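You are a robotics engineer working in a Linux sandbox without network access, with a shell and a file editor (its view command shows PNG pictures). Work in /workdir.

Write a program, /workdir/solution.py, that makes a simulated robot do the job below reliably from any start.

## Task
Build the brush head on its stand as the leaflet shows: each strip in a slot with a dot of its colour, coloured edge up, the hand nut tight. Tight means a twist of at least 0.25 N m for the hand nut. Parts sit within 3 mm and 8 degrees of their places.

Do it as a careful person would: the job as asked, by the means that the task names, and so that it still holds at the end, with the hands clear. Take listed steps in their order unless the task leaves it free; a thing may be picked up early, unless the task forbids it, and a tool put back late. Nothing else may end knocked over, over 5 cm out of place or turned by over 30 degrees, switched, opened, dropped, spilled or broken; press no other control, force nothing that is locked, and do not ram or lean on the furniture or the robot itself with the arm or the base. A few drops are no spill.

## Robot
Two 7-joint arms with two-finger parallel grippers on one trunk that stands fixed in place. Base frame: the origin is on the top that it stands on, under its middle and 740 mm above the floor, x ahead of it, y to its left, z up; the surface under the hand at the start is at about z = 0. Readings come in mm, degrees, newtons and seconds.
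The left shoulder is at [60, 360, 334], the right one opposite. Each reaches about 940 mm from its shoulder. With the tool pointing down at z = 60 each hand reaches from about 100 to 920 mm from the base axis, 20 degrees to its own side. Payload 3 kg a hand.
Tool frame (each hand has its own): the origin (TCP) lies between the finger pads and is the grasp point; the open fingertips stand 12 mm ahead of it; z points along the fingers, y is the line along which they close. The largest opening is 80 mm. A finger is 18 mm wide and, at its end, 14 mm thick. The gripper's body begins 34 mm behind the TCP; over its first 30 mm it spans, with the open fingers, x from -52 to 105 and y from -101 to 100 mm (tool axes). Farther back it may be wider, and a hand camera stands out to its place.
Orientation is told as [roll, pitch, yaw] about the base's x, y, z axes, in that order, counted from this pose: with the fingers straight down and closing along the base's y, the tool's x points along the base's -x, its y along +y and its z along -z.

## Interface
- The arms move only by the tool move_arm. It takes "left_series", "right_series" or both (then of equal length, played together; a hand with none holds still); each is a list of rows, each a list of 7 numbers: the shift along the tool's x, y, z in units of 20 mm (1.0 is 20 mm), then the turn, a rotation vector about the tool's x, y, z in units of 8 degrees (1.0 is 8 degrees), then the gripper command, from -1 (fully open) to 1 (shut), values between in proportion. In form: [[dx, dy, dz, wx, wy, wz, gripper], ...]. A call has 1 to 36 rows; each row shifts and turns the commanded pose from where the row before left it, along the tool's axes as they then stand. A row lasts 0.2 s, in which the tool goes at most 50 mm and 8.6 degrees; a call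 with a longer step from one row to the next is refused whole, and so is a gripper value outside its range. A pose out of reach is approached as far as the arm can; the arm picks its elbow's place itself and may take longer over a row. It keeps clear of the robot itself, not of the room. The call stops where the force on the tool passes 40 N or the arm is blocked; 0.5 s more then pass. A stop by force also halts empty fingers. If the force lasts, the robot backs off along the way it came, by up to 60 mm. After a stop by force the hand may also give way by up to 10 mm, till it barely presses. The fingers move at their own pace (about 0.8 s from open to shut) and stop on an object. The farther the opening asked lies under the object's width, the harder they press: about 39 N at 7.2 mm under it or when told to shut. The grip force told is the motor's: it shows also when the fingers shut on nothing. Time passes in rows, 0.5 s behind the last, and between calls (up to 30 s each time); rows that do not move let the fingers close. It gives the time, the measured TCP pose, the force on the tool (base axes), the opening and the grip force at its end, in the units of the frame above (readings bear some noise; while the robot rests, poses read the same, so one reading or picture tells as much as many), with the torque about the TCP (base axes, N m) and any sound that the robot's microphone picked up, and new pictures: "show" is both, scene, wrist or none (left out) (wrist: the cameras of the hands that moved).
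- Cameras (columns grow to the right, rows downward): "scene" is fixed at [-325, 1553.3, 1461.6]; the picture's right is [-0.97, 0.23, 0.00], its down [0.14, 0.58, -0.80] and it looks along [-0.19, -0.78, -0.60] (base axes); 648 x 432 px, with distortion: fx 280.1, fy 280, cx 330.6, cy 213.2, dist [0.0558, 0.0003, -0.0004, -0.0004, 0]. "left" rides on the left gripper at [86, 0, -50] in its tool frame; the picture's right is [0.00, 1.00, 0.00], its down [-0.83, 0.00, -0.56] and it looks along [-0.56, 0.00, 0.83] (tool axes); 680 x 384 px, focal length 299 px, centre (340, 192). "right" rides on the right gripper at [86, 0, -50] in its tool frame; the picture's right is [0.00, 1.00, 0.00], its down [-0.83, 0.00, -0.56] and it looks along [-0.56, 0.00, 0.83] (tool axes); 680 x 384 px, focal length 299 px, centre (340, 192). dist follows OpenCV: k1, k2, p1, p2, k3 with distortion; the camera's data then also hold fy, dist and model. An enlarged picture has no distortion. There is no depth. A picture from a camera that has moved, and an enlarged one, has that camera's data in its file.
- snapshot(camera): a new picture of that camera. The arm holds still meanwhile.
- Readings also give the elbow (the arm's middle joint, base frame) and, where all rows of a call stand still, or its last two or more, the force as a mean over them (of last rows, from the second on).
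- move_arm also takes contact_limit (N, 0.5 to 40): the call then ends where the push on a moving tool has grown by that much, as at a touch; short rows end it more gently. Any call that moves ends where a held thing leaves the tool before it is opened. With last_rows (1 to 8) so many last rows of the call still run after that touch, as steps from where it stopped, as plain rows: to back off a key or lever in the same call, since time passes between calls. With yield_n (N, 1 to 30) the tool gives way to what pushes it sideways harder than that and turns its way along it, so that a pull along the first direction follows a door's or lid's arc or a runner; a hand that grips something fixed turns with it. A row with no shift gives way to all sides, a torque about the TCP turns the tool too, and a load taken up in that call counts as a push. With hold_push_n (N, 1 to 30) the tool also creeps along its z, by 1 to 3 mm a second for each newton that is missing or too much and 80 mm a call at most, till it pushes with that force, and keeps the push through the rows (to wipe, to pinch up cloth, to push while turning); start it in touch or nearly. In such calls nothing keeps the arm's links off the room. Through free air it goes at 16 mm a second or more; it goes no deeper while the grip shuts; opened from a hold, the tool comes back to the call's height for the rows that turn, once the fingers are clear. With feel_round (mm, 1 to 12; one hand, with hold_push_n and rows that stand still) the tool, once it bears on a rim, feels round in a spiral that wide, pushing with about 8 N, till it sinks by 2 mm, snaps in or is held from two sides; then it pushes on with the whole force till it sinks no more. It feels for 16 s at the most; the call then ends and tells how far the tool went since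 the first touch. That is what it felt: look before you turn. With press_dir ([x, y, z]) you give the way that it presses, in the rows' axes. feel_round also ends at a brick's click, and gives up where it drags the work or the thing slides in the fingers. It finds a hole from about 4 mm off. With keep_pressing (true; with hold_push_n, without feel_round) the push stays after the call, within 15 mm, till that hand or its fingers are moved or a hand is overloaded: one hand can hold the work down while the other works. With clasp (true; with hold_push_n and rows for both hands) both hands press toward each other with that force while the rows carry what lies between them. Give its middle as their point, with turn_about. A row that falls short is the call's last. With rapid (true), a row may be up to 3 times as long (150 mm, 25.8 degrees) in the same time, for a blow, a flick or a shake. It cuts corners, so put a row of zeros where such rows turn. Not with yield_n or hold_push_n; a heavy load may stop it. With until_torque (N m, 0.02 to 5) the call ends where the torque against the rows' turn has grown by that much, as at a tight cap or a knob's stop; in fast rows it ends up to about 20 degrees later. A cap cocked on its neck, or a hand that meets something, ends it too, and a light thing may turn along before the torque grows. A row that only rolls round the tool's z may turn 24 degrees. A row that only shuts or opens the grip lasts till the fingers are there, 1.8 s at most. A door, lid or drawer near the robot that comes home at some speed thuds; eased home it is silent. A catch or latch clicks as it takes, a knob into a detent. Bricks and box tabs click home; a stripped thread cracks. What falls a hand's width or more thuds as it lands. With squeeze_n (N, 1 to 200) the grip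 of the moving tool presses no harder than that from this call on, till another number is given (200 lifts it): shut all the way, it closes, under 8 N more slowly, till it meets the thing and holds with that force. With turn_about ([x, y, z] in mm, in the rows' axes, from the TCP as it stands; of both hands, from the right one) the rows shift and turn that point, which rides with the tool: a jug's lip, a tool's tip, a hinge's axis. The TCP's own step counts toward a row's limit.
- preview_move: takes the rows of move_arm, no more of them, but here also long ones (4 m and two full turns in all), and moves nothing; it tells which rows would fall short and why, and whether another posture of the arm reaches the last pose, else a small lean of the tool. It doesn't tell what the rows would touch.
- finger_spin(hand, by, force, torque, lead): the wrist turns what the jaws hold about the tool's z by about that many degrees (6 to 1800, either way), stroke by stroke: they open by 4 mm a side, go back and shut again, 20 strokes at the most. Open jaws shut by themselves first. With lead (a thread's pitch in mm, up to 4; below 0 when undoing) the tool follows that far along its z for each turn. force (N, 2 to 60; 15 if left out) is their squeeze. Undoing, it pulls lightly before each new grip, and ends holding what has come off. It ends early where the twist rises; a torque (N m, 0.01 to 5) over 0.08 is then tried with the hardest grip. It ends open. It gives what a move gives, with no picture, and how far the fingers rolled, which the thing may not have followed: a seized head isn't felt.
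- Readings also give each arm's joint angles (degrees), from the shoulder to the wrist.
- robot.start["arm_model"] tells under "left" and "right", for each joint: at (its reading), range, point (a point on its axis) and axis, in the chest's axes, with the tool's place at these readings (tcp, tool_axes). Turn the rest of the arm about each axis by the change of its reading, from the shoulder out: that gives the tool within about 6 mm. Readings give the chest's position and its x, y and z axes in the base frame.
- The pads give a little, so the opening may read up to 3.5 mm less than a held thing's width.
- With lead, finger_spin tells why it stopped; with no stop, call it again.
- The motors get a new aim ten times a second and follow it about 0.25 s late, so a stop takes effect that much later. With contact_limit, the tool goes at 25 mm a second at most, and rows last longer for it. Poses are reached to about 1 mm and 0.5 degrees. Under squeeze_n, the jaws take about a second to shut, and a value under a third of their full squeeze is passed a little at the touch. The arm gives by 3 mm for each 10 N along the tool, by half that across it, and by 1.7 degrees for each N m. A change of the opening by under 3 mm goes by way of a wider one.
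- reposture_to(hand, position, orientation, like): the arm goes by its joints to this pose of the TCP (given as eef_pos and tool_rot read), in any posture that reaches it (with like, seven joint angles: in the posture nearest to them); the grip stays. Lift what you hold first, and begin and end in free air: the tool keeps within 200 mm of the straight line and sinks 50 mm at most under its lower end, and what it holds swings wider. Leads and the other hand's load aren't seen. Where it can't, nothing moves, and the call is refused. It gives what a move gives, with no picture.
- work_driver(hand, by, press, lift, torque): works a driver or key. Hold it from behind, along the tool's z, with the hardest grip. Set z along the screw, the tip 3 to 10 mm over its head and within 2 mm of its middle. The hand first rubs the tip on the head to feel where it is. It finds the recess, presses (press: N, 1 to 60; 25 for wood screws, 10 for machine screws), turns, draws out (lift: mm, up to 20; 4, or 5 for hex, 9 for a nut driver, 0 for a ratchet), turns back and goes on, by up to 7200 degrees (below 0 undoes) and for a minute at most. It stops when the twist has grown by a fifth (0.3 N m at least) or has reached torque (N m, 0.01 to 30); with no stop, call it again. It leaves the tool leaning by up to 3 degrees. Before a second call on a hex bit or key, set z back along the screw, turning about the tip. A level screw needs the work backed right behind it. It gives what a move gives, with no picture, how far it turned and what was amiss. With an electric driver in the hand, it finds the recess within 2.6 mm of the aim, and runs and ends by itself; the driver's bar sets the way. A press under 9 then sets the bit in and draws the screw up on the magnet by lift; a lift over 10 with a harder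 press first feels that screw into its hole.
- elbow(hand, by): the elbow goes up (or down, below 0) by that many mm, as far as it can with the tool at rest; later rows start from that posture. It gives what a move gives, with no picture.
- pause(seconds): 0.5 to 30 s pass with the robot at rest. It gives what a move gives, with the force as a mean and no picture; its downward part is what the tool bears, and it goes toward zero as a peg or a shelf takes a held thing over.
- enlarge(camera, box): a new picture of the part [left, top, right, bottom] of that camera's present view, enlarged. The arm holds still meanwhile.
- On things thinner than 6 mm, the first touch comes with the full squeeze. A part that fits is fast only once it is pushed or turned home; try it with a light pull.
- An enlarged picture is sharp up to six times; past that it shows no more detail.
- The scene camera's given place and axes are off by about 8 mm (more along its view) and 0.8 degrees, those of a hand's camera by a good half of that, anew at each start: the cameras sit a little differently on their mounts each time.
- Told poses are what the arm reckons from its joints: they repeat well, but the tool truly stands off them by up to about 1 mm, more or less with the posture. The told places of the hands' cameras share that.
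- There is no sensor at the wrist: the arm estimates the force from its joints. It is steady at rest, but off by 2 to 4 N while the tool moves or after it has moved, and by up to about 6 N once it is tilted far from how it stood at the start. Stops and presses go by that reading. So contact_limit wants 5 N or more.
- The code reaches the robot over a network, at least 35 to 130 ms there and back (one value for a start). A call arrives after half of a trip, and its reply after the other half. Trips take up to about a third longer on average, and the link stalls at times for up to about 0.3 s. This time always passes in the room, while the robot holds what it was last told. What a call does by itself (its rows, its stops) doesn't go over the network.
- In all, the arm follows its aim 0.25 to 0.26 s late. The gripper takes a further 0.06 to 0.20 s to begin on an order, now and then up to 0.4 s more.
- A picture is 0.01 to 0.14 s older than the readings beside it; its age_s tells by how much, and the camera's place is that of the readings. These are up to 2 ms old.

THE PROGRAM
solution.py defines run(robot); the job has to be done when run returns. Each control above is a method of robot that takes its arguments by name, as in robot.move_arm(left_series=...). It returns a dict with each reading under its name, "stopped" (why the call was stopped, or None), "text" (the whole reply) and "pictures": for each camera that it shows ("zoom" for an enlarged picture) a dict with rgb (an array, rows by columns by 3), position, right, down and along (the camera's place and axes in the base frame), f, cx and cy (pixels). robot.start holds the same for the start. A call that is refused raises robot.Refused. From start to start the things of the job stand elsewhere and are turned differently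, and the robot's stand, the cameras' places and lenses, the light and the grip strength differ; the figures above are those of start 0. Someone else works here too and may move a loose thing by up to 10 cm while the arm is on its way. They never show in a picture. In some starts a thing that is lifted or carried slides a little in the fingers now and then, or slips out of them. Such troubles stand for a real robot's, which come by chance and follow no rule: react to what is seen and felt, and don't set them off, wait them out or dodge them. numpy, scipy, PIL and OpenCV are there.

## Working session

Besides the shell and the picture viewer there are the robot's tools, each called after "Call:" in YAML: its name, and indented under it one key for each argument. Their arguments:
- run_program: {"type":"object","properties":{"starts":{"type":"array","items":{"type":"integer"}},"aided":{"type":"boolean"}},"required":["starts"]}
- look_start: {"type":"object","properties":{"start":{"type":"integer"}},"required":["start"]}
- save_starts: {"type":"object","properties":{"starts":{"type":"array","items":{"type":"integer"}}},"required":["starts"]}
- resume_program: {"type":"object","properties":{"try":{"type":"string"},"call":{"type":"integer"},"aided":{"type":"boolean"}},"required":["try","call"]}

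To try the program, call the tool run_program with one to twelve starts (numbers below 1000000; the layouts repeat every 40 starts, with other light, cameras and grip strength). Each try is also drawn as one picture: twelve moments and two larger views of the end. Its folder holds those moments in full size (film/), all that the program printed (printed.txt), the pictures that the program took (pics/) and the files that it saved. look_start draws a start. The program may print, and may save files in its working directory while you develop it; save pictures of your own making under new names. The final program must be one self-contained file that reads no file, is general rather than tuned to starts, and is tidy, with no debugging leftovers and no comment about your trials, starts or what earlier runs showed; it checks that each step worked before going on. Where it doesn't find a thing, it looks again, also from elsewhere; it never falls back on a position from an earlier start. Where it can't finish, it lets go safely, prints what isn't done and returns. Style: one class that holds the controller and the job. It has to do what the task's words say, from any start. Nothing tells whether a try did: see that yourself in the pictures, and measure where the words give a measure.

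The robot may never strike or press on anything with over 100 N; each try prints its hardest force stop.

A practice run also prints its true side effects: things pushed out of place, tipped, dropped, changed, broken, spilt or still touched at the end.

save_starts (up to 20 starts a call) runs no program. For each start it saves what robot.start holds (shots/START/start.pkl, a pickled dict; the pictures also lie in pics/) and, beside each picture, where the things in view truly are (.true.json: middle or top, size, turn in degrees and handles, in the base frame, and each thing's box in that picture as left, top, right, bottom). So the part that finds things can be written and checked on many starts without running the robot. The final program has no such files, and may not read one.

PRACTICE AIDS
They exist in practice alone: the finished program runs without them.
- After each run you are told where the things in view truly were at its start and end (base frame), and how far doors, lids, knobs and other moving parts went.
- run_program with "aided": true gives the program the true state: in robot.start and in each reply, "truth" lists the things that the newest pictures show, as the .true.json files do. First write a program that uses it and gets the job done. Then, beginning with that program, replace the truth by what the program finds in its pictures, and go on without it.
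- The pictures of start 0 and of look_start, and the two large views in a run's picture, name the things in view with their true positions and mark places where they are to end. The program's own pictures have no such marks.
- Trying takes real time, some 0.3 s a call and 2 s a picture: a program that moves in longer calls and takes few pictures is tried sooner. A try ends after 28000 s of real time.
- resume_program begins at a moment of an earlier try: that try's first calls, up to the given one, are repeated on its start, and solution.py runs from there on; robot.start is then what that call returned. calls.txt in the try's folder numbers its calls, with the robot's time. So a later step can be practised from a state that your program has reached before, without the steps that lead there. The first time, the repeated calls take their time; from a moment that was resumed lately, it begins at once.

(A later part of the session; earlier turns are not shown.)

Call:
run_program:
  starts: [1,4,3,17,13,12,21,19,25,16,14,2]
  aided: true

```text
start 1: the program ran to its end; ended at 2051 s after 934 calls; force stops 0; side effects: none; picture: runs/044_start1/film.png
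truly, at the start (base frame, mm): slotted hub middle [249.0, 58.0, 37.0], turned -84.0 degrees; spacer ring middle [461.0, 29.0, 20.0], turned 79.0 degrees; blue brush strip middle [318.0, -65.0, 37.0], turned -90.0 degrees; red brush strip middle [362.0, 255.0, 37.0], turned -90.0 degrees; blue brush strip middle [362.0, -65.0, 37.0], turned -90.0 degrees; red brush strip middle [406.0, 255.0, 37.0], turned -90.0 degrees; blue brush strip middle [406.0, -65.0, 37.0], turned -90.0 degrees; red brush strip middle [450.0, 255.0, 37.0], turned -90.0 degrees; blue brush strip middle [450.0, -65.0, 37.0], turned -90.0 degrees; hand nut middle [169.0, -103.0, 8.0], turned 161.0 degrees; leaflet middle [599.0, 153.0, 133.0], turned -90.0 degrees; cup hinge middle [470.0, -245.0, 31.0], turned -90.0 degrees; cup hinge middle [470.0, -325.0, 31.0], turned -90.0 degrees; door rail middle [315.0, -252.0, 9.0], turned 0.0 degrees; door rail middle [315.0, -328.0, 9.0], turned 0.0 degrees; dressing stand middle [365.0, 95.0, 85.0], turned -90.0 degrees
truly, at the end (base frame, mm): slotted hub middle [366.0, 94.0, 91.0], turned -94.0 degrees; spacer ring middle [365.0, 94.0, 131.0], turned 106.0 degrees; end flange middle [366.0, 94.0, 62.0], turned -137.0 degrees; end flange middle [365.0, 95.0, 120.0], turned 164.0 degrees; red brush strip middle [318.0, 254.0, 37.0], turned -90.0 degrees; blue brush strip middle [318.0, -66.0, 37.0], turned -90.0 degrees; red brush strip middle [362.0, 254.0, 37.0], turned -90.0 degrees; blue brush strip middle [362.0, -66.0, 37.0], turned -90.0 degrees; red brush strip middle [406.0, 254.0, 37.0], turned -90.0 degrees; blue brush strip middle [406.0, -66.0, 37.0], turned -90.0 degrees; red brush strip middle [450.0, 254.0, 37.0], turned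 -90.0 degrees; blue brush strip middle [450.0, -66.0, 37.0], turned -90.0 degrees; thick washer middle [365.0, 94.0, 141.0], turned -13.0 degrees; hand nut middle [366.0, 94.0, 151.0], turned 88.0 degrees; dressing stand middle [366.0, 94.0, 85.0], turned -91.0 degrees; brush head kit board middle [340.0, 95.0, 12.0], turned -90.0 degrees
base w-29 r100 f168 h-90=151/2236 | none w-31 r98 f168 h-90=151/2230 | w0 w-13 r97 f167 h-91=151/2236 | w0 w-22 r95 f166 h-92=151/2233 | r w-9 r109 f166 h-92=151/2234 | r w-9 r109 f165 h-93=151/2230 | p w-10 r108 f165 h-93=151/2229 | t=2051 calls=934 shots=129 cpu=54

start 4: the program ran to its end; ended at 2026 s after 911 calls; force stops 0; side effects: none; picture: runs/044_start4/film.png
truly, at the start (base frame, mm): slotted hub middle [154.0, 178.0, 25.0], turned -50.0 degrees; end flange middle [311.0, 368.0, 16.0], turned -123.0 degrees; spacer ring middle [202.0, -14.0, 16.0], turned -66.0 degrees; end flange middle [141.0, -157.0, 4.0], turned -19.0 degrees; red brush strip middle [318.0, 255.0, 37.0], turned -90.0 degrees; blue brush strip middle [318.0, -65.0, 37.0], turned -90.0 degrees; red brush strip middle [362.0, 255.0, 37.0], turned -90.0 degrees; blue brush strip middle [362.0, -65.0, 37.0], turned -90.0 degrees; red brush strip middle [406.0, 255.0, 37.0], turned -90.0 degrees; blue brush strip middle [406.0, -65.0, 37.0], turned -90.0 degrees; red brush strip middle [450.0, 255.0, 37.0], turned -90.0 degrees; blue brush strip middle [450.0, -65.0, 37.0], turned -90.0 degrees; hand nut middle [266.0, -116.0, 20.0], turned -86.0 degrees; cup hinge middle [470.0, -245.0, 31.0], turned -90.0 degrees; leaflet middle [597.0, 200.0, 133.0], turned -89.0 degrees; cup hinge middle [470.0, -325.0, 31.0],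 turned -90.0 degrees
truly, at the end (base frame, mm): slotted hub middle [364.0, 93.0, 91.0], turned -5.0 degrees; spacer ring middle [364.0, 94.0, 131.0], turned 13.0 degrees; end flange middle [365.0, 94.0, 120.0], turned 52.0 degrees; end flange middle [365.0, 94.0, 62.0], turned -42.0 degrees; red brush strip middle [318.0, 254.0, 37.0], turned -90.0 degrees; blue brush strip middle [318.0, -66.0, 37.0], turned -90.0 degrees; red brush strip middle [362.0, 254.0, 37.0], turned -90.0 degrees; blue brush strip middle [362.0, -66.0, 37.0], turned -90.0 degrees; red brush strip middle [406.0, 254.0, 37.0], turned -90.0 degrees; blue brush strip middle [406.0, -66.0, 37.0], turned -90.0 degrees; red brush strip middle [450.0, 254.0, 37.0], turned -90.0 degrees; blue brush strip middle [450.0, -66.0, 37.0], turned -90.0 degrees; thick washer middle [364.0, 94.0, 141.0], turned -57.0 degrees; hand nut middle [364.0, 93.0, 151.0], turned -83.0 degrees; dressing stand middle [364.0, 93.0, 85.0], turned -91.0 degrees; brush head kit board middle [340.0, 94.0, 12.0], turned -90.0 degrees
base w-60 r9 f57 h0=151/2234 | none w-62 r8 f56 h-1=151/2237 | w0 w-66 r6 f55 h-2=151/2232 | w0 w-57 r5 f54 h-3=151/2230 | r w-59 r6 f54 h-3=151/2237 | r w-50 r17 f54 h-3=151/2237 | p w-52 r15 f53 h-3=151/2236 | t=2026 calls=911 shots=132 cpu=40

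start 3: the program ran to its end; ended at 2120 s after 915 calls; force stops 0; side effects: none; picture: runs/044_start3/film.png
truly, at the start (base frame, mm): slotted hub middle [439.0, 510.0, 31.0], turned 178.0 degrees; spacer ring middle [284.0, 474.0, 20.0], turned 136.0 degrees; spacer ring middle [258.0, 287.0, 20.0], turned 17.0 degrees; end flange middle [246.0, 162.0, 16.0], turned 23.0 degrees; red brush strip middle [318.0, 355.0, 37.0], turned -90.0 degrees; blue brush strip middle [318.0, 35.0, 37.0], turned -90.0 degrees; red brush strip middle [362.0, 355.0, 37.0], turned -90.0 degrees; blue brush strip middle [362.0, 35.0, 37.0], turned -90.0 degrees; red brush strip middle [406.0, 355.0, 37.0], turned -90.0 degrees; blue brush strip middle [406.0, 35.0, 37.0], turned -90.0 degrees; red brush strip middle [450.0, 355.0, 37.0], turned -90.0 degrees; blue brush strip middle [450.0, 35.0, 37.0], turned -90.0 degrees; leaflet middle [604.0, 177.0, 133.0], turned -92.0 degrees; dressing stand middle [365.0, 195.0, 85.0], turned -90.0 degrees; cup hinge middle [470.0, -145.0, 31.0], turned -90.0 degrees; brush head kit board middle [340.0, 195.0, 12.0], turned -90.0 degrees
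truly, at the end (base frame, mm): slotted hub middle [365.0, 192.0, 91.0], turned -6.0 degrees; spacer ring middle [366.0, 191.0, 131.0], turned 59.0 degrees; end flange middle [364.0, 192.0, 120.0], turned -166.0 degrees; spacer ring middle [365.0, 192.0, 50.0], turned 169.0 degrees; end flange middle [365.0, 192.0, 62.0], turned 33.0 degrees; red brush strip middle [318.0, 354.0, 37.0], turned -90.0 degrees; blue brush strip middle [318.0, 34.0, 37.0], turned -90.0 degrees; red brush strip middle [362.0, 354.0, 37.0], turned -90.0 degrees; blue brush strip middle [362.0, 34.0, 37.0], turned -90.0 degrees; red brush strip middle [406.0, 354.0, 37.0], turned -90.0 degrees; blue brush strip middle [406.0, 34.0, 37.0], turned -90.0 degrees; red brush strip middle [450.0, 354.0, 37.0], turned -90.0 degrees; blue brush strip middle [450.0, 34.0, 37.0], turned -90.0 degrees; thick washer middle [365.0, 192.0, 141.0], turned -43.0 degrees; hand nut middle [365.0, 192.0, 151.0], turned 17.0 degrees; dressing stand middle [365.0, 192.0, 85.0], turned -92.0 degrees
base w-29 r79 f-156 h0=151/2238 | p w-33 r75 f-158 h-2=151/2235 | w+y w-26 r73 f-159 h-3=151/2240 | w0 w-31 r71 f-160 h-4=152/2120 | f w-36 r66 f-165 h-4=152/2117 | w-x w-44 r61 f-165 h-5=152/2113 | wd w-38 r61 f-165 h-5=151/2239 | t=2120 calls=915 shots=129 cpu=42

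start 17: the program ran to its end; ended at 1969 s after 873 calls; force stops 0; side effects: none; picture: runs/044_start17/film.png
truly, at the start (base frame, mm): slotted hub middle [362.0, 382.0, 37.0], turned -124.0 degrees; end flange middle [162.0, 220.0, 4.0], turned -35.0 degrees; red brush strip middle [318.0, 255.0, 37.0], turned -90.0 degrees; blue brush strip middle [318.0, -65.0, 37.0], turned -90.0 degrees; blue brush strip middle [362.0, -65.0, 37.0], turned -90.0 degrees; blue brush strip middle [406.0, -65.0, 37.0], turned -90.0 degrees; red brush strip middle [450.0, 255.0, 37.0], turned -90.0 degrees; cup hinge middle [470.0, -245.0, 31.0], turned -90.0 degrees; leaflet middle [613.0, 115.0, 133.0], turned -89.0 degrees; cup hinge middle [470.0, -325.0, 31.0], turned -90.0 degrees; dressing stand middle [365.0, 95.0, 85.0], turned -90.0 degrees; brush head kit board middle [340.0, 95.0, 12.0], turned -90.0 degrees; door rail middle [315.0, -328.0, 9.0], turned 0.0 degrees; plain stile middle [355.0, -404.0, 9.0], turned 0.0 degrees
truly, at the end (base frame, mm): slotted hub middle [365.0, 96.0, 91.0], turned -4.0 degrees; end flange middle [365.0, 95.0, 62.0], turned 56.0 degrees; spacer ring middle [365.0, 96.0, 131.0], turned -83.0 degrees; end flange middle [365.0, 96.0, 120.0], turned 18.0 degrees; red brush strip middle [318.0, 255.0, 37.0], turned -90.0 degrees; blue brush strip middle [318.0, -65.0, 37.0], turned -90.0 degrees; red brush strip middle [362.0, 255.0, 37.0], turned -90.0 degrees; blue brush strip middle [362.0, -65.0, 37.0], turned -90.0 degrees; red brush strip middle [406.0, 255.0, 37.0], turned -90.0 degrees; blue brush strip middle [406.0, -65.0, 37.0], turned -90.0 degrees; red brush strip middle [450.0, 255.0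, 37.0], turned -90.0 degrees; blue brush strip middle [450.0, -65.0, 37.0], turned -90.0 degrees; thick washer middle [366.0, 96.0, 141.0], turned 83.0 degrees; hand nut middle [365.0, 96.0, 151.0], turned 66.0 degrees; dressing stand middle [365.0, 96.0, 85.0], turned -90.0 degrees; brush head kit board middle [340.0, 95.0, 12.0], turned -90.0 degrees
base w127 r-80 f18 h0=151/2231 | p w125 r-81 f17 h-1=151/2219?it turns too hard, o | w+y w107 r-83 f16 h-2=151/2237 | w0 w89 r-83 f16 h-2=151/2229 | f w92 r-80 f19 h-3=151/2237 | w-x w80 r-81 f19 h-3=151/2234 | wd w87 r-81 f19 h-3=151/2229 | t=1969 calls=873 shots=116 cpu=43

start 13: the program ran to its end; ended at 2110 s after 876 calls; force stops 0; side effects: none; picture: runs/044_start13/film.png
truly, at the start (base frame, mm): slotted hub middle [350.0, 450.0, 37.0], turned -90.0 degrees; spacer ring middle [431.0, 478.0, 20.0], turned -105.0 degrees; end flange middle [252.0, 502.0, 11.0], turned 69.0 degrees; red brush strip middle [318.0, 355.0, 37.0], turned -90.0 degrees; blue brush strip middle [318.0, 35.0, 37.0], turned -90.0 degrees; red brush strip middle [362.0, 355.0, 37.0], turned -90.0 degrees; blue brush strip middle [362.0, 35.0, 37.0], turned -90.0 degrees; red brush strip middle [406.0, 355.0, 37.0], turned -90.0 degrees; blue brush strip middle [406.0, 35.0, 37.0], turned -90.0 degrees; red brush strip middle [450.0, 355.0, 37.0], turned -90.0 degrees; blue brush strip middle [450.0, 35.0, 37.0], turned -90.0 degrees; hand nut middle [176.0, 282.0, 8.0], turned 13.0 degrees; leaflet middle [601.0, 158.0, 133.0], turned -88.0 degrees; cup hinge middle [470.0, -145.0, 31.0], turned -90.0 degrees; dressing stand middle [365.0, 195.0, 85.0], turned -90.0 degrees; cup hinge middle [470.0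, -225.0, 31.0], turned -90.0 degrees
truly, at the end (base frame, mm): slotted hub middle [365.0, 195.0, 91.0], turned -95.0 degrees; spacer ring middle [365.0, 195.0, 50.0], turned -138.0 degrees; end flange middle [365.0, 194.0, 120.0], turned -31.0 degrees; spacer ring middle [365.0, 195.0, 131.0], turned -40.0 degrees; end flange middle [364.0, 195.0, 62.0], turned 58.0 degrees; red brush strip middle [318.0, 355.0, 37.0], turned -90.0 degrees; blue brush strip middle [318.0, 35.0, 37.0], turned -90.0 degrees; red brush strip middle [362.0, 355.0, 37.0], turned -90.0 degrees; blue brush strip middle [362.0, 35.0, 37.0], turned -90.0 degrees; red brush strip middle [406.0, 355.0, 37.0], turned -90.0 degrees; blue brush strip middle [406.0, 35.0, 37.0], turned -90.0 degrees; red brush strip middle [450.0, 355.0, 37.0], turned -90.0 degrees; blue brush strip middle [450.0, 35.0, 37.0], turned -90.0 degrees; thick washer middle [365.0, 195.0, 141.0], turned 12.0 degrees; hand nut middle [365.0, 195.0, 151.0], turned -43.0 degrees; dressing stand middle [365.0, 195.0, 85.0], turned -91.0 degrees
base w86 r6 f-25 h-90=151/2227 | f w83 r3 f-27 h-91=151/2233 | p w77 r-1 f-29 h-93=151/2234 | wd w71 r-4 f-30 h-94=151/2232 | w-x w50 r-5 f-30 h-94=151/2232 | w+y w33 r-22 f-30 h-94=151/2230 | r w16 r-37 f-30 h-94=151/2225 | t=2110 calls=876 shots=116 cpu=43

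start 12: the program ran to its end; ended at 2076 s after 921 calls; force stops 0; side effects: none; picture: runs/044_start12/film.png
truly, at the start (base frame, mm): slotted hub middle [486.0, 367.0, 33.0], turned 177.0 degrees; spacer ring middle [151.0, -31.0, 8.0], turned -113.0 degrees; end flange middle [76.0, 125.0, 4.0], turned -136.0 degrees; spacer ring middle [202.0, -127.0, 16.0], turned -116.0 degrees; end flange middle [297.0, -157.0, 16.0], turned -71.0 degrees; red brush strip middle [318.0, 255.0, 37.0], turned -90.0 degrees; blue brush strip middle [318.0, -65.0, 37.0], turned -90.0 degrees; red brush strip middle [362.0, 255.0, 37.0], turned -90.0 degrees; blue brush strip middle [362.0, -65.0, 37.0], turned -90.0 degrees; red brush strip middle [406.0, 255.0, 37.0], turned -90.0 degrees; blue brush strip middle [406.0, -65.0, 37.0], turned -90.0 degrees; red brush strip middle [450.0, 255.0, 37.0], turned -90.0 degrees; blue brush strip middle [450.0, -65.0, 37.0], turned -90.0 degrees; thick washer middle [250.0, 140.0, 22.0], turned -90.0 degrees; hand nut middle [257.0, 250.0, 20.0], turned 87.0 degrees; cup hinge middle [470.0, -245.0, 31.0], turned -90.0 degrees
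truly, at the end (base frame, mm): slotted hub middle [363.0, 94.0, 91.0], turned 86.0 degrees; end flange middle [364.0, 95.0, 120.0], turned -151.0 degrees; spacer ring middle [364.0, 95.0, 132.0], turned -173.0 degrees; end flange middle [363.0, 95.0, 62.0], turned -143.0 degrees; red brush strip middle [317.0, 255.0, 37.0], turned -90.0 degrees; blue brush strip middle [317.0, -65.0, 37.0], turned -90.0 degrees; red brush strip middle [361.0, 255.0, 37.0], turned -90.0 degrees; blue brush strip middle [361.0, -65.0, 37.0], turned -90.0 degrees; red brush strip middle [405.0, 255.0, 37.0], turned -90.0 degrees; blue brush strip middle [405.0, -65.0, 37.0], turned -90.0 degrees; red brush strip middle [449.0, 255.0, 37.0], turned -90.0 degrees; blue brush strip middle [449.0, -65.0, 37.0], turned -90.0 degrees; thick washer middle [363.0, 95.0, 142.0], turned -76.0 degrees; hand nut middle [363.0, 94.0, 152.0], turned -66.0 degrees; dressing stand middle [363.0, 94.0, 85.0], turned -91.0 degrees; brush head kit board middle [339.0, 95.0, 12.0], turned -90.0 degrees
base w-64 r172 f-163 h90=151/2234 | f w-49 r-172 f-147 h89=151/2211 | p w-49 r-173 f-148 h89=151/2216?it turns too hard, o | wd w-68 r-175 f-149 h87=151/2238 | w-x w-61 r-177 f-150 h87=151/2236 | w+y w-80 r-177 f-150 h87=151/2220?it turns too hard, o | r w-76 r-172 f-150 h86=152/2113 | t=2076 calls=921 shots=125 cpu=52

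start 21: the program ran to its end; ended at 2144 s after 936 calls; force stops 0; side effects: none; picture: runs/044_start21/film.png
truly, at the start (base frame, mm): slotted hub middle [219.0, 319.0, 37.0], turned 129.0 degrees; spacer ring middle [429.0, 361.0, 20.0], turned 128.0 degrees; end flange middle [102.0, 132.0, 4.0], turned 85.0 degrees; spacer ring middle [181.0, -102.0, 8.0], turned -46.0 degrees; end flange middle [205.0, 69.0, 14.0], turned -49.0 degrees; red brush strip middle [318.0, 255.0, 37.0], turned -90.0 degrees; blue brush strip middle [318.0, -65.0, 37.0], turned -90.0 degrees; red brush strip middle [362.0, 255.0, 37.0], turned -90.0 degrees; blue brush strip middle [362.0, -65.0, 37.0], turned -90.0 degrees; red brush strip middle [406.0, 255.0, 37.0], turned -90.0 degrees; blue brush strip middle [406.0, -65.0, 37.0], turned -90.0 degrees; red brush strip middle [450.0, 255.0, 37.0], turned -90.0 degrees; blue brush strip middle [450.0, -65.0, 37.0], turned -90.0 degrees; thick washer middle [250.0, 140.0, 22.0], turned -90.0 degrees; hand nut middle [256.0, -179.0, 20.0], turned 57.0 degrees; leaflet middle [603.0, 40.0, 133.0], turned -91.0 degrees
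truly, at the end (base frame, mm): slotted hub middle [366.0, 93.0, 91.0], turned 176.0 degrees; spacer ring middle [365.0, 93.0, 132.0], turned -109.0 degrees; end flange middle [365.0, 92.0, 120.0], turned -9.0 degrees; end flange middle [365.0, 93.0, 62.0], turned -30.0 degrees; red brush strip middle [319.0, 254.0, 37.0], turned -90.0 degrees; blue brush strip middle [319.0, -66.0, 37.0], turned -90.0 degrees; red brush strip middle [363.0, 254.0, 37.0], turned -90.0 degrees; blue brush strip middle [363.0, -66.0, 37.0], turned -90.0 degrees; red brush strip middle [407.0, 254.0, 37.0], turned -90.0 degrees; blue brush strip middle [407.0, -66.0, 37.0], turned -90.0 degrees; red brush strip middle [451.0, 254.0, 37.0], turned -90.0 degrees; blue brush strip middle [451.0, -66.0, 37.0], turned -90.0 degrees; thick washer middle [365.0, 93.0, 142.0], turned 124.0 degrees; hand nut middle [366.0, 93.0, 152.0], turned -29.0 degrees; dressing stand middle [366.0, 93.0, 85.0], turned -92.0 degrees; brush head kit board middle [341.0, 94.0, 12.0], turned -90.0 degrees
base w88 r-108 f-13 h180=151/2230 | r w84 r-113 f-14 h179=152/2110 | w-y w99 r-113 f-14 h179=152/2117 | f w107 r-105 f-6 h179=151/2233 | w+x w114 r-106 f-7 h178=152/2120 | w0 w128 r-107 f-8 h177=151/2290 | wd w125 r-109 f-9 h176=152/2121 | t=2144 calls=936 shots=127 cpu=49

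start 19: the program ran to its end; ended at 2042 s after 871 calls; force stops 0; side effects: none; picture: runs/044_start19/film.png
truly, at the start (base frame, mm): slotted hub middle [393.0, 293.0, 37.0], turned 77.0 degrees; spacer ring middle [307.0, 295.0, 20.0], turned 80.0 degrees; end flange middle [518.0, 356.0, 4.0], turned 87.0 degrees; spacer ring middle [187.0, 92.0, 8.0], turned -89.0 degrees; end flange middle [332.0, -235.0, 16.0], turned -52.0 degrees; red brush strip middle [318.0, 205.0, 37.0], turned -90.0 degrees; blue brush strip middle [318.0, -115.0, 37.0], turned -90.0 degrees; red brush strip middle [362.0, 205.0, 37.0], turned -90.0 degrees; blue brush strip middle [362.0, -115.0, 37.0], turned -90.0 degrees; red brush strip middle [406.0, 205.0, 37.0], turned -90.0 degrees; blue brush strip middle [406.0, -115.0, 37.0], turned -90.0 degrees; red brush strip middle [450.0, 205.0, 37.0], turned -90.0 degrees; blue brush strip middle [450.0, -115.0, 37.0], turned -90.0 degrees; thick washer middle [250.0, 90.0, 22.0], turned -90.0 degrees; hand nut middle [195.0, -219.0, 10.0], turned -59.0 degrees; leaflet middle [608.0, 43.0, 133.0], turned -92.0 degrees
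truly, at the end (base frame, mm): slotted hub middle [364.0, 43.0, 91.0], turned -98.0 degrees; spacer ring middle [364.0, 44.0, 131.0], turned -4.0 degrees; end flange middle [364.0, 43.0, 62.0], turned 143.0 degrees; end flange middle [364.0, 44.0, 120.0], turned -7.0 degrees; red brush strip middle [319.0, 205.0, 37.0], turned -90.0 degrees; blue brush strip middle [319.0, -115.0, 37.0], turned -90.0 degrees; red brush strip middle [363.0, 205.0, 37.0], turned -90.0 degrees; blue brush strip middle [363.0, -115.0, 37.0], turned -90.0 degrees; red brush strip middle [407.0, 205.0, 37.0], turned -90.0 degrees; blue brush strip middle [407.0, -115.0, 37.0], turned -90.0 degrees; red brush strip middle [451.0, 205.0, 37.0], turned -90.0 degrees; blue brush strip middle [451.0, -115.0, 37.0], turned -90.0 degrees; thick washer middle [364.0, 43.0, 141.0], turned 119.0 degrees; hand nut middle [364.0, 43.0, 151.0], turned -61.0 degrees; dressing stand middle [364.0, 43.0, 85.0], turned -94.0 degrees; brush head kit board middle [341.0, 45.0, 12.0], turned -90.0 degrees
base w123 r15 f6 h-90=151/2239?None | r w117 r9 f3 h-93=152/2122 | w-y w130 r8 f1 h-95=151/2237 | f w122 r1 f-6 h-97=151/2228 | w+x w120 r0 f-6 h-97=151/2239 | w0 w110 r-2 f-6 h-97=151/2221 | wd w122 r-3 f-7 h-97=151/2224?it turns too hard, o | t=2042 calls=871 shots=116 cpu=43

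start 25: the program ran to its end; ended at 2014 s after 894 calls; force stops 0; side effects: none; picture: runs/044_start25/film.png
truly, at the start (base frame, mm): slotted hub middle [445.0, 366.0, 37.0], turned -155.0 degrees; spacer ring middle [462.0, 68.0, 20.0], turned -105.0 degrees; spacer ring middle [246.0, -99.0, 20.0], turned 179.0 degrees; end flange middle [96.0, -4.0, 4.0], turned -171.0 degrees; blue brush strip middle [318.0, -65.0, 37.0], turned -90.0 degrees; red brush strip middle [362.0, 255.0, 37.0], turned -90.0 degrees; blue brush strip middle [362.0, -65.0, 37.0], turned -90.0 degrees; red brush strip middle [406.0, 255.0, 37.0], turned -90.0 degrees; blue brush strip middle [406.0, -65.0, 37.0], turned -90.0 degrees; red brush strip middle [450.0, 255.0, 37.0], turned -90.0 degrees; blue brush strip middle [450.0, -65.0, 37.0], turned -90.0 degrees; leaflet middle [605.0, 69.0, 133.0], turned -87.0 degrees; cup hinge middle [470.0, -245.0, 31.0], turned -90.0 degrees; cup hinge middle [470.0, -325.0, 31.0], turned -90.0 degrees; dressing stand middle [365.0, 95.0, 85.0], turned -90.0 degrees; brush head kit board middle [340.0, 95.0, 12.0], turned -90.0 degrees
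truly, at the end (base frame, mm): slotted hub middle [364.0, 93.0, 91.0], turned -5.0 degrees; spacer ring middle [363.0, 93.0, 50.0], turned 103.0 degrees; end flange middle [364.0, 93.0, 120.0], turned -143.0 degrees; spacer ring middle [364.0, 93.0, 131.0], turned -58.0 degrees; end flange middle [364.0, 93.0, 62.0], turned -33.0 degrees; red brush strip middle [318.0, 254.0, 37.0], turned -90.0 degrees; blue brush strip middle [317.0, -66.0, 37.0], turned -90.0 degrees; red brush strip middle [362.0, 254.0, 37.0], turned -90.0 degrees; blue brush strip middle [361.0, -66.0, 37.0], turned -90.0 degrees; red brush strip middle [406.0, 254.0, 37.0], turned -90.0 degrees; blue brush strip middle [405.0, -66.0, 37.0], turned -90.0 degrees; red brush strip middle [450.0, 254.0, 37.0], turned -90.0 degrees; blue brush strip middle [449.0, -66.0, 37.0], turned -90.0 degrees; thick washer middle [364.0, 93.0, 141.0], turned -131.0 degrees; hand nut middle [364.0, 93.0, 151.0], turned 38.0 degrees; dressing stand middle [364.0, 93.0, 85.0], turned -91.0 degrees
base w-114 r-25 f-123 h0=151/2233 | w+x w-108 r-26 f-125 h-1=151/2237 | w-x w-99 r-29 f-126 h-2=151/2231 | w+y w-116 r-31 f-127 h-4=151/2226 | w-y w-102 r-31 f-127 h-3=151/2236 | r w-113 r-41 f-127 h-4=151/2233 | f w-128 r-56 f-142 h-4=151/2234 | t=2014 calls=894 shots=119 cpu=46

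start 16: the program ran to its end; ended at 1931 s after 865 calls; force stops 0; side effects: none; picture: runs/044_start16/film.png
truly, at the start (base frame, mm): slotted hub middle [163.0, 109.0, 25.0], turned 59.0 degrees; spacer ring middle [438.0, 332.0, 20.0], turned 145.0 degrees; end flange middle [237.0, 372.0, 16.0], turned -17.0 degrees; spacer ring middle [240.0, -204.0, 15.0], turned -114.0 degrees; end flange middle [203.0, -47.0, 14.0], turned 0.0 degrees; red brush strip middle [318.0, 255.0, 37.0], turned -90.0 degrees; blue brush strip middle [318.0, -65.0, 37.0], turned -90.0 degrees; red brush strip middle [362.0, 255.0, 37.0], turned -90.0 degrees; blue brush strip middle [362.0, -65.0, 37.0], turned -90.0 degrees; red brush strip middle [406.0, 255.0, 37.0], turned -90.0 degrees; blue brush strip middle [406.0, -65.0, 37.0], turned -90.0 degrees; red brush strip middle [450.0, 255.0, 37.0], turned -90.0 degrees; blue brush strip middle [450.0, -65.0, 37.0], turned -90.0 degrees; thick washer middle [250.0, 140.0, 22.0], turned -90.0 degrees; hand nut middle [211.0, 204.0, 20.0], turned 38.0 degrees; leaflet middle [611.0, 119.0, 133.0], turned -88.0 degrees
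truly, at the end (base frame, mm): slotted hub middle [362.0, 95.0, 91.0], turned 85.0 degrees; spacer ring middle [362.0, 94.0, 131.0], turned -82.0 degrees; end flange middle [363.0, 94.0, 62.0], turned 45.0 degrees; end flange middle [362.0, 94.0, 120.0], turned 126.0 degrees; red brush strip middle [317.0, 255.0, 37.0], turned -90.0 degrees; blue brush strip middle [317.0, -65.0, 37.0], turned -90.0 degrees; red brush strip middle [361.0, 255.0, 37.0], turned -90.0 degrees; blue brush strip middle [361.0, -65.0, 37.0], turned -90.0 degrees; red brush strip middle [405.0, 255.0, 37.0], turned -90.0 degrees; blue brush strip middle [405.0, -65.0, 37.0], turned -90.0 degrees; red brush strip middle [449.0, 255.0, 37.0], turned -90.0 degrees; blue brush strip middle [449.0, -65.0, 37.0], turned -90.0 degrees; thick washer middle [362.0, 94.0, 141.0], turned 121.0 degrees; hand nut middle [362.0, 95.0, 151.0], turned -24.0 degrees; dressing stand middle [362.0, 95.0, 85.0], turned -91.0 degrees; brush head kit board middle [339.0, 95.0, 12.0], turned -90.0 degrees
base w66 r-96 f120 h90=152/2115 | w+x w71 r-96 f120 h90=152/2113 | w-x w94 r-87 f120 h90=152/2115 | w+y w106 r-87 f120 h90=152/2113 | w-y w118 r-89 f120 h90=151/2230 | r w120 r-87 f119 h89=151/2235?None | f w125 r-80 f127 h87=151/2221 | t=1931 calls=865 shots=117 cpu=40

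start 14: the program ran to its end; ended at 2053 s after 872 calls; force stops 0; side effects: none; picture: runs/044_start14/film.png
truly, at the start (base frame, mm): slotted hub middle [448.0, 398.0, 34.0], turned 171.0 degrees; spacer ring middle [227.0, 64.0, 20.0], turned -97.0 degrees; end flange middle [229.0, 286.0, 16.0], turned -112.0 degrees; spacer ring middle [211.0, -8.0, 20.0], turned 111.0 degrees; end flange middle [254.0, -84.0, 16.0], turned -109.0 degrees; red brush strip middle [318.0, 255.0, 37.0], turned -90.0 degrees; blue brush strip middle [318.0, -65.0, 37.0], turned -90.0 degrees; red brush strip middle [362.0, 255.0, 37.0], turned -90.0 degrees; blue brush strip middle [362.0, -65.0, 37.0], turned -90.0 degrees; red brush strip middle [406.0, 255.0, 37.0], turned -90.0 degrees; blue brush strip middle [406.0, -65.0, 37.0], turned -90.0 degrees; red brush strip middle [450.0, 255.0, 37.0], turned -90.0 degrees; blue brush strip middle [450.0, -65.0, 37.0], turned -90.0 degrees; thick washer middle [250.0, 140.0, 22.0], turned -90.0 degrees; hand nut middle [194.0, 195.0, 10.0], turned 138.0 degrees; leaflet middle [610.0, 98.0, 133.0], turned -89.0 degrees
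truly, at the end (base frame, mm): slotted hub middle [364.0, 94.0, 91.0], turned 175.0 degrees; spacer ring middle [364.0, 94.0, 131.0], turned 15.0 degrees; end flange middle [364.0, 95.0, 120.0], turned -164.0 degrees; end flange middle [364.0, 94.0, 62.0], turned -111.0 degrees; red brush strip middle [318.0, 254.0, 37.0], turned -90.0 degrees; blue brush strip middle [318.0, -66.0, 37.0], turned -90.0 degrees; red brush strip middle [362.0, 254.0, 37.0], turned -90.0 degrees; blue brush strip middle [362.0, -66.0, 37.0], turned -90.0 degrees; red brush strip middle [406.0, 254.0, 37.0], turned -90.0 degrees; blue brush strip middle [406.0, -66.0, 37.0], turned -90.0 degrees; red brush strip middle [450.0, 254.0, 37.0], turned -90.0 degrees; blue brush strip middle [450.0, -66.0, 37.0], turned -90.0 degrees; thick washer middle [364.0, 95.0, 141.0], turned 71.0 degrees; hand nut middle [364.0, 94.0, 151.0], turned 68.0 degrees; dressing stand middle [364.0, 94.0, 85.0], turned -92.0 degrees; brush head kit board middle [340.0, 95.0, 12.0], turned -90.0 degrees
base w118 r27 f-169 h-180=151/2230 | wd w102 r26 f-170 h179=151/2236 | wd w84 r23 f-172 h178=151/2227 | r w71 r11 f-173 h177=151/2238 | f w78 r20 f-162 h176=151/2241 | w0 w77 r19 f-163 h175=151/2235 | none w76 r18 f-163 h175=151/2233 | t=2053 calls=872 shots=117 cpu=45

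start 2: the program ran to its end; ended at 1979 s after 893 calls; force stops 0; side effects: none; picture: runs/044_start2/film.png
truly, at the start (base frame, mm): slotted hub middle [232.0, 363.0, 31.0], turned 44.0 degrees; spacer ring middle [193.0, 49.0, 8.0], turned 144.0 degrees; end flange middle [407.0, 349.0, 12.0], turned -15.0 degrees; spacer ring middle [491.0, -49.0, 15.0], turned -99.0 degrees; end flange middle [407.0, -195.0, 16.0], turned 162.0 degrees; red brush strip middle [318.0, 205.0, 37.0], turned -90.0 degrees; blue brush strip middle [318.0, -115.0, 37.0], turned -90.0 degrees; red brush strip middle [362.0, 205.0, 37.0], turned -90.0 degrees; blue brush strip middle [362.0, -115.0, 37.0], turned -90.0 degrees; red brush strip middle [406.0, 205.0, 37.0], turned -90.0 degrees; blue brush strip middle [406.0, -115.0, 37.0], turned -90.0 degrees; red brush strip middle [450.0, 205.0, 37.0], turned -90.0 degrees; blue brush strip middle [450.0, -115.0, 37.0], turned -90.0 degrees; thick washer middle [250.0, 90.0, 22.0], turned -90.0 degrees; hand nut middle [152.0, -134.0, 8.0], turned 156.0 degrees; leaflet middle [611.0, 84.0, 133.0], turned -89.0 degrees
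truly, at the end (base frame, mm): slotted hub middle [365.0, 42.0, 91.0], turned 86.0 degrees; end flange middle [365.0, 41.0, 120.0], turned 82.0 degrees; spacer ring middle [365.0, 41.0, 131.0], turned 139.0 degrees; end flange middle [366.0, 41.0, 62.0], turned 130.0 degrees; red brush strip middle [318.0, 204.0, 37.0], turned -90.0 degrees; blue brush strip middle [318.0, -116.0, 37.0], turned -90.0 degrees; red brush strip middle [362.0, 203.0, 37.0], turned -90.0 degrees; blue brush strip middle [362.0, -117.0, 37.0], turned -90.0 degrees; red brush strip middle [406.0, 203.0, 37.0], turned -90.0 degrees; blue brush strip middle [406.0, -117.0, 37.0], turned -90.0 degrees; red brush strip middle [450.0, 203.0, 37.0], turned -90.0 degrees; blue brush strip middle [450.0, -117.0, 37.0], turned -90.0 degrees; thick washer middle [365.0, 42.0, 141.0], turned -38.0 degrees; hand nut middle [365.0, 42.0, 151.0], turned 66.0 degrees; dressing stand middle [365.0, 42.0, 85.0], turned -90.0 degrees; brush head kit board middle [340.0, 44.0, 12.0], turned -90.0 degrees
base w-30 r131 f70 h90=151/2230 | wd w-49 r130 f69 h89=151/2232 | wd w-60 r128 f68 h88=151/2232 | r w-62 r127 f68 h88=151/2217?it turns too hard, o | f w-47 r143 f84 h87=151/2200?it turns too hard, o | w0 w-34 r141 f83 h87=151/2232 | none w-36 r140 f83 h87=151/2236 | t=1979 calls=893 shots=121 cpu=56
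```

```bash
cd /workdir && cat dev/build.sh && dev/build.sh && wc -l solution.py && grep -n "hook\|truth\|open(" solution.py | head; python3 -c "import ast;ast.parse(open('solution.py').read())"; cp solution.py dev/final_a.py
```

```text
#!/bin/bash
# usage: dev/build.sh [dev [extra.py]]
cd /workdir
python3 - "$@" <<'PY'
import glob,sys
src='\n\n'.join(open(f).read().rstrip('\n') for f in sorted(glob.glob('src/*.py')))+'\n'
if len(sys.argv)>1:
    src+='\n\n'+open('dev/hook.py').read()
    for f in sys.argv[2:]: src+='\n\n'+open(f).read()
open('solution.py','w').write(src)
compile(src,'solution.py','exec')
PY
2077 solution.py
```

```bash
cd /workdir && cat src/70_job.py
```

```text
    # ------------------------------------------------------------------ the job

    def find_kit(self):
        """Finds the stand and the board roughly; gives the pictures taken."""
        for hand in HANDS:
            self.move(hand, self.drawn_back(self.aim[hand], 350))
        shots, best = [], (0.0, None)
        for hand, x, y in (("right", 290, -30), ("left", 290, 380), ("right", 330, -400), ("left", 330, 700), ("left", 420, 150)):
            if len(shots) >= 2 and best[0] > 0.5:
                break
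            for shot in self.wide_look([hand], (x, y, 0), 480):
                shots.append(shot)
                best = max(best, self.spot_kit(shot), key=lambda entry: entry[0])
        if best[0] < 0.2:
            raise RuntimeError("found no stand")
        self.stand = estimate(best[1], (20, 20, 0.2, 0.05, 0.05, 6), "stand")
        self.board = best[1] @ shift(-25, 0, -BOARD_TOP)
        self.leaflet = self.spot_leaflet(shots)
        return shots

    def calibrate(self, shots):
        """Looks at the kit from all sides, which gives its pose and how the cameras sit; tells whether all fits."""
        for hand, side in zip(HANDS, (1, -1)):
            for x, y, distance, slant, yaw in ((-70, 190, 400, 0, 0), (-20, 70, 290, 25, 0), (-20, 70, 290, 0, 75),
                                               (-20, 70, 290, 0, -75), (-20, 70, 290, 15, 170), (-90, 0, 380, 0, 0)):
                shots += self.wide_look([hand], apply(self.stand.pose, np.array([[x, side * y, 0]]))[0], distance, slant, -side * yaw)
        for lens in self.lens.values():
            lens.pose = lens.prior
        cameras = list(self.lens.values()) + [shot.wobble for shot in shots]
        for _ in range(2):
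            matches = [self.coarse_match(shot, self.stand) for shot in shots]
            for _ in range(3):
                self.adjust(matches, [self.stand] + list(self.lens.values()))
        self.fit(shots, [self.stand], (6, 4, 2), cameras)
        self.board = self.stand.pose @ shift(-25, 0, -BOARD_TOP)
        strips = [estimate(self.rack_pose(colour, i), (3, 2, 0.3, 0.7, 0.3, 1), colour) for colour in COLOURS for i in range(4)]
        self.loose = list(strips)
        self.fit(shots, [self.stand] + strips, (2, 1, 0.7), cameras)
        self.board = shift(*self.stand.pose[:2, 3]) @ turn(Z, yaw_of(self.stand.pose)) @ shift(-25)
        self.loose = [strip for strip in strips if strip.share > 0.45]
        return self.stand.share > 0.6

    def survey(self):
        """Finds the kit and all its parts."""
        shots = self.find_kit()
        if not self.calibrate(shots):
            shots = self.find_kit()
            if not self.calibrate(shots):
                raise RuntimeError("could not measure the stand")
        self.leaflet = self.spot_leaflet(shots)
        self.builders = [hand for hand in HANDS if self.plan_mount(hand, "ring", DOWN)]
        if not self.builders:
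            raise RuntimeError("no arm reaches the stand")
        self.examine("washer", self.post().pose[:3, 3] + (POST_TOP + 2) * Z)
        for kind in ("hub", "flange", "nut", "ring", "washer"):
            self.look_for(kind, shots, STEPS.count(kind), [])
        for kind in NAMES:
            if len(self.loose_parts(kind)) < STEPS.count(kind):
                self.search(kind, STEPS.count(kind), self.stand.pose[:3, 3])

    def finished_head(self):
        """The parts of the head as they will stand when it is built."""
        built, self.built = self.built, []
        for kind in STEPS:
            self.built.append(estimate(self.seats(kind)[0], np.ones(6), kind))
        built, self.built = self.built, built
        return built

    def stays_in_reach(self, part):
        """Whether the part could still be fetched with the whole head in the way."""
        built, self.built = self.built, self.finished_head()
        ways = self.plan_fetch(part)
        self.built = built
        return bool(ways)

    def clear_the_way(self):
        """Moves the parts for the last steps that the growing head would shut in."""
        for kind in STEPS[-4:]:
            for _ in range(3):
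                parts = self.loose_parts(kind)
                if len(parts) < STEPS.count(kind) or any(self.stays_in_reach(part) for part in parts):
                    break
                self.shift_part(parts[0])

    def look_at_stand(self, hand):
        """Measures the stand and the hub on it from where the hand is; looks round for it if it has moved."""
        before = self.stand.pose
        tip = before[:3, 3] + TIP * Z
        shots = [self.close_shot(hand, tip - 95 * Z, 75), self.close_shot(hand, tip - 18 * Z, 26)]
        self.stand.prior = self.stand.pose = shift(*before[:2, 3], BOARD_TOP) @ turn(Z, yaw_of(before))
        self.stand.sigma = np.array([3, 3, 0.6, 0.1, 0.1, 3])
        self.fit(shots, [self.stand], (4, 3, 2, 1.2, 0.8, 0.5))
        if self.stand.share < 0.45:
            shot = self.wide_shot(hand)
            poses = [before @ turn(Z, yaw) for yaw in range(-42, 43, 4)]
            self.stand.prior = self.stand.pose = self.rank_poses(shot, "stand", poses, 110)[0][1]
            self.stand.prior[:3, 3] = self.cast(shot, self.project(shot, self.stand.pose[:3, 3]), before[2, 3])[0]
            self.stand.sigma[:2] = 10
            self.fit([shot], [self.stand], (10, 6, 3, 1.5))
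            if self.stand.share < 0.45:
                self.stand.pose = before
                return False
        for part in self.built:
            part.pose = self.stand.pose @ inv(before) @ part.pose
        return np.linalg.norm(self.stand.pose[:3, 3] - before[:3, 3]) < 8

    def look_at_hub(self, hand):
        """Measures the hub, which has some play on the spindle; tells whether it is where it was."""
        hub = next(part for part in self.built if part.kind == "hub")
        fresh = estimate(hub.pose, (2, 2, 0.3, 0.3, 0.3, 4), "hub")
        fresh.prior = shift(*hub.pose[:2, 3], self.stand.pose[2, 3] + HUB_MIDDLE) @ turn(Z, yaw_of(hub.pose))
        shot = self.close_shot(hand, hub.pose[:3, 3] + ROUND["hub"][1] / 2 * Z, 36)
        self.built = [fresh if part is hub else part for part in self.built]
        self.fit([shot], [fresh], (2, 1.2, 0.7, 0.4))
        if fresh.share > 0.65:
            return True
        fresh.pose = hub.pose
        return False

    def lower_onto(self, seat):
        """Lowers the held part toward its seat by feel; tells whether it went on far enough to be let go."""
        part, hand = self.held, self.held.hand
        kind, base, half = part.kind, self.stand.pose[2, 3], self.drop_of(part.kind, seat)
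        _, over, last = self.mount_path(kind, seat, part.in_hand)
        bottom = (last @ part.in_hand)[2, 3] - half

        def with_bottom_at(height):
            return shift(z=max(height - bottom, 0)) @ last

        if kind in COLOURS:
            entry = seat[2, 3] + half + 1
            inside, enough = entry - 9, entry - 25
        else:
            entry, inside = base + TIP, base + SHOULDER - 6
            enough = {"nut": entry - 3.5, "washer": entry - 8}.get(kind, max(base + SHOULDER - 10, bottom + 3))
        if (self.move(hand, over, 25) and self.move(hand, with_bottom_at(entry + 12), 14)
                and self.home_in(hand, with_bottom_at(entry + 6), 3) and self.home_in(hand, with_bottom_at(entry + 3), 3)
                and self.home_in(hand, with_bottom_at(inside), 1.8, contact_limit=7) and inside > bottom):
            self.move(hand, last, 3.5, contact_limit=12)
        if not self.holds() or (self.tcp(hand) @ part.in_hand)[2, 3] - half < enough:
            return True
        self.move(hand, over, 12)
        return False

    def find_on_stand(self, hand, kind, seat):
        """The part on its seat or stuck somewhere over it, or None if the picture shows neither."""
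        shot = self.close_shot(hand, seat[:3, 3] + self.drop_of(kind, seat) * Z, 55)
        spins = {"nut": range(0, 45, 5), "hub": (-4, 0, 4)}.get(kind, [0])
        pose = self.rank_poses(shot, kind, [seat @ turn(Z, spin) for spin in spins], 0)[0][1]
        part = estimate(pose, (1, 1, 0.5, 1.2, 1.2, 4), kind)
        self.fit([shot], [part], (2, 1.2, 0.7))
        if part.share < 0.8:
            reach = 50 if kind in COLOURS else self.stand.pose[2, 3] + TIP + self.drop_of(kind, seat) - seat[2, 3]
            spins = {"nut": spins, "hub": range(-40, 41, 8)}.get(kind, [0])
            poses = [seat @ shift(z=lift) @ turn(Z, spin) for lift in np.arange(3, reach, 2.0) for spin in spins]
            raised = estimate(self.rank_poses(shot, kind, poses, 1)[0][1], (1, 1, 2, 5, 5, 4), kind)
            self.fit([shot], [raised], (2, 1.2, 0.7))
            part = raised if raised.share > part.share + 0.08 else part
        return part if part.share > 0.55 and part.seen >= 20 else None

    def check_seat(self, hand, kind, seat, fast):
        """Looks whether a part has come down to its seat, and notes it as built or, if not or not fast, as loose."""
        part = self.find_on_stand(hand, kind, seat)
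        for yaw in (60, -60):
            if part is None or part.pose[2, 3] > seat[2, 3] + 2:
                viewer = self.go_look([hand], seat[:3, 3], 230, 15, yaw)
                part = self.find_on_stand(viewer, kind, seat) if viewer else part
        if part is None:
            return False
        if part.pose[2, 3] > seat[2, 3] + 2 or not fast:
            self.loose.append(part)
            return False
        part.pose = part.pose if kind == "hub" else seat
        if kind == "hub":
            part.pose[2, 3] = seat[2, 3]
        self.built.append(part)
        return True

    def go_to_stand(self):
        """Carries the held part to a view of the stand; gives the way on from there, or None."""
        part = self.held
        for _ in range(4):
            ways = self.plan_mount(part.hand, part.kind, part.in_hand) if self.holds() and self.look_in_hand() else []
            if not ways:
                return None
            if self.enter(ways[0]):
                return ways[0]
        return None

    def mount_held(self, kind):
        """Puts the part in the hand on the stand, if it is of this kind; tells whether it sits there."""
        part, hand = self.held, self.held.hand
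        way = None
        for nudge in NUDGES:
            way = way or self.go_to_stand()
            if way is None or part.kind != kind:
                break
            self.move(hand, way.path[0], 25)
            self.settle(hand)
            planned = part.in_hand
            if not (self.holds() and ((kind in COLOURS and self.look_at_hub(hand)) or self.look_at_stand(hand))
                    and self.look_in_hand() and part.kind == kind and part.in_hand[:3, 2] @ planned[:3, 2] > 0.995):
                way = None
                continue
            seat = self.seats(kind)[way.index]
            if self.lower_onto(seat @ shift(*nudge) @ shift(LEAD_IN * (kind in COLOURS))):
                return self.leave_on_stand(part, way, seat)
        if self.holds():
            self.set_down()
        return False

    def grip_nut(self, hand, seat):
        """Takes the seated nut with the hardest grip, the wrist turned back far enough for a quarter turn."""
        arm = self.arm[hand]
        limit = arm.high[6] if arm.axes[6] @ arm.tool[:3, 2] > 0 else arm.low[6]
        back = max(105 - abs(limit - self.joints(hand)[6]), 0)
        grip = shift(*seat[:3, 3] + 5 * Z) @ turn(Z, yaw_of(self.aim[hand] @ DOWN) + back) @ DOWN
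        self.set_jaws(hand, 54)
        if self.move(hand, grip, 4):
            self.home_in(hand, grip, 1)
        self.set_jaws(hand, 0)

    def nut_stands_fast(self, hand):
        """Turns the gripped nut on in small steps; tells whether the twist grew hard or the pads slid round its corners."""
        openings, self.nut_twist = [self.now[hand + "_opening"]], 0.0
        while len(openings) <= 30 and self.nut_twist < HARD and self.move(hand, self.aim[hand] @ turn(Z, 3)):
            openings.append(self.now[hand + "_opening"])
            self.nut_twist = max(self.nut_twist, self.twist(hand))
        return self.nut_twist >= HARD or (openings - np.minimum.accumulate(openings)).max() > 1

    def tighten(self, hand, seat):
        """Spins the nut down and turns it home; tells whether it is tight."""
        self.spin(hand, 1, FIRM)
        if self.jaw[hand] < 45:
            return False
        self.grip_nut(hand, seat)
        # A weak grip passes on more twist in brisk turns than in slow ones.
        for _ in range(4 if self.now[hand + "_gripper_force"] < WEAK_GRIP else 0):
            self.roll(hand, 92)
            self.grip_nut(hand, seat)
        return self.nut_stands_fast(hand)

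    def leave_on_stand(self, part, way, seat):
        """Lets go of a part that is on its way down, a nut after tightening it, and checks that it is seated."""
        hand = part.hand
        fast = part.kind != "nut" or (self.held is not None and self.tighten(hand, seat))
        if self.held is not None:
            self.let_go()
        self.move(hand, shift(z=way.path[1][2, 3] - self.aim[hand][2, 3]) @ self.aim[hand], 15)
        self.move(hand, way.path[0], 25)
        self.settle(hand)
        return self.check_seat(hand, part.kind, seat, fast)

    def choose(self, kind):
        """The loose part of this kind to use next, with the ways to fetch it."""
        parts = self.loose_parts(kind)
        if kind in COLOURS:
            parts.sort(key=lambda part: (part.pose[2, 2] < 0.9, part.pose[0, 3]))
        elif len(parts) > 1:
            parts.sort(key=self.stays_in_reach)
        return parts[0], self.plan_fetch(parts[0])

    def do_step(self, kind):
        """Mounts one part; finds parts again that have moved or fallen."""
        self.last_seen = None
        for _ in range(36):
            needed = STEPS[len(self.built):].count(kind)
            if len(self.loose_parts(kind)) < needed and self.last_seen is not None:
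                self.search(kind, needed, self.last_seen)
                self.last_seen = None
            if not self.loose_parts(kind) and not self.search(kind, 1, self.stand.pose[:3, 3]):
                raise RuntimeError(f"found no {NAMES[kind]}")
            part, ways = self.choose(kind)
            if not ways:
                self.shift_part(part)
            elif self.pick(part, ways[0]) and self.mount_held(kind):
                return
        raise RuntimeError(f"could not mount the {NAMES[kind]}")

    def withdraw(self):
        """Puts down what is still held and takes both hands out of the way."""
        if self.holds():
            self.set_down()
        for hand in HANDS:
            self.park(hand)

    def run(self):
        try:
            self.survey()
            self.clear_the_way()
            for kind in STEPS:
                self.do_step(kind)
        except (RuntimeError, self.robot.Refused) as trouble:
            print(f"Stopped: {trouble}. Not done:", ", ".join(NAMES[kind] for kind in STEPS[len(self.built):]))
        try:
            self.withdraw()
        except (RuntimeError, self.robot.Refused) as trouble:
            print(f"The hands are not clear: {trouble}")
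        if len(self.built) == len(STEPS):
            print(f"The brush head is built; its nut stands fast at a twist of {self.nut_twist:.2f} N m.")


def run(robot):
    BrushHeadJob(robot).run()
```

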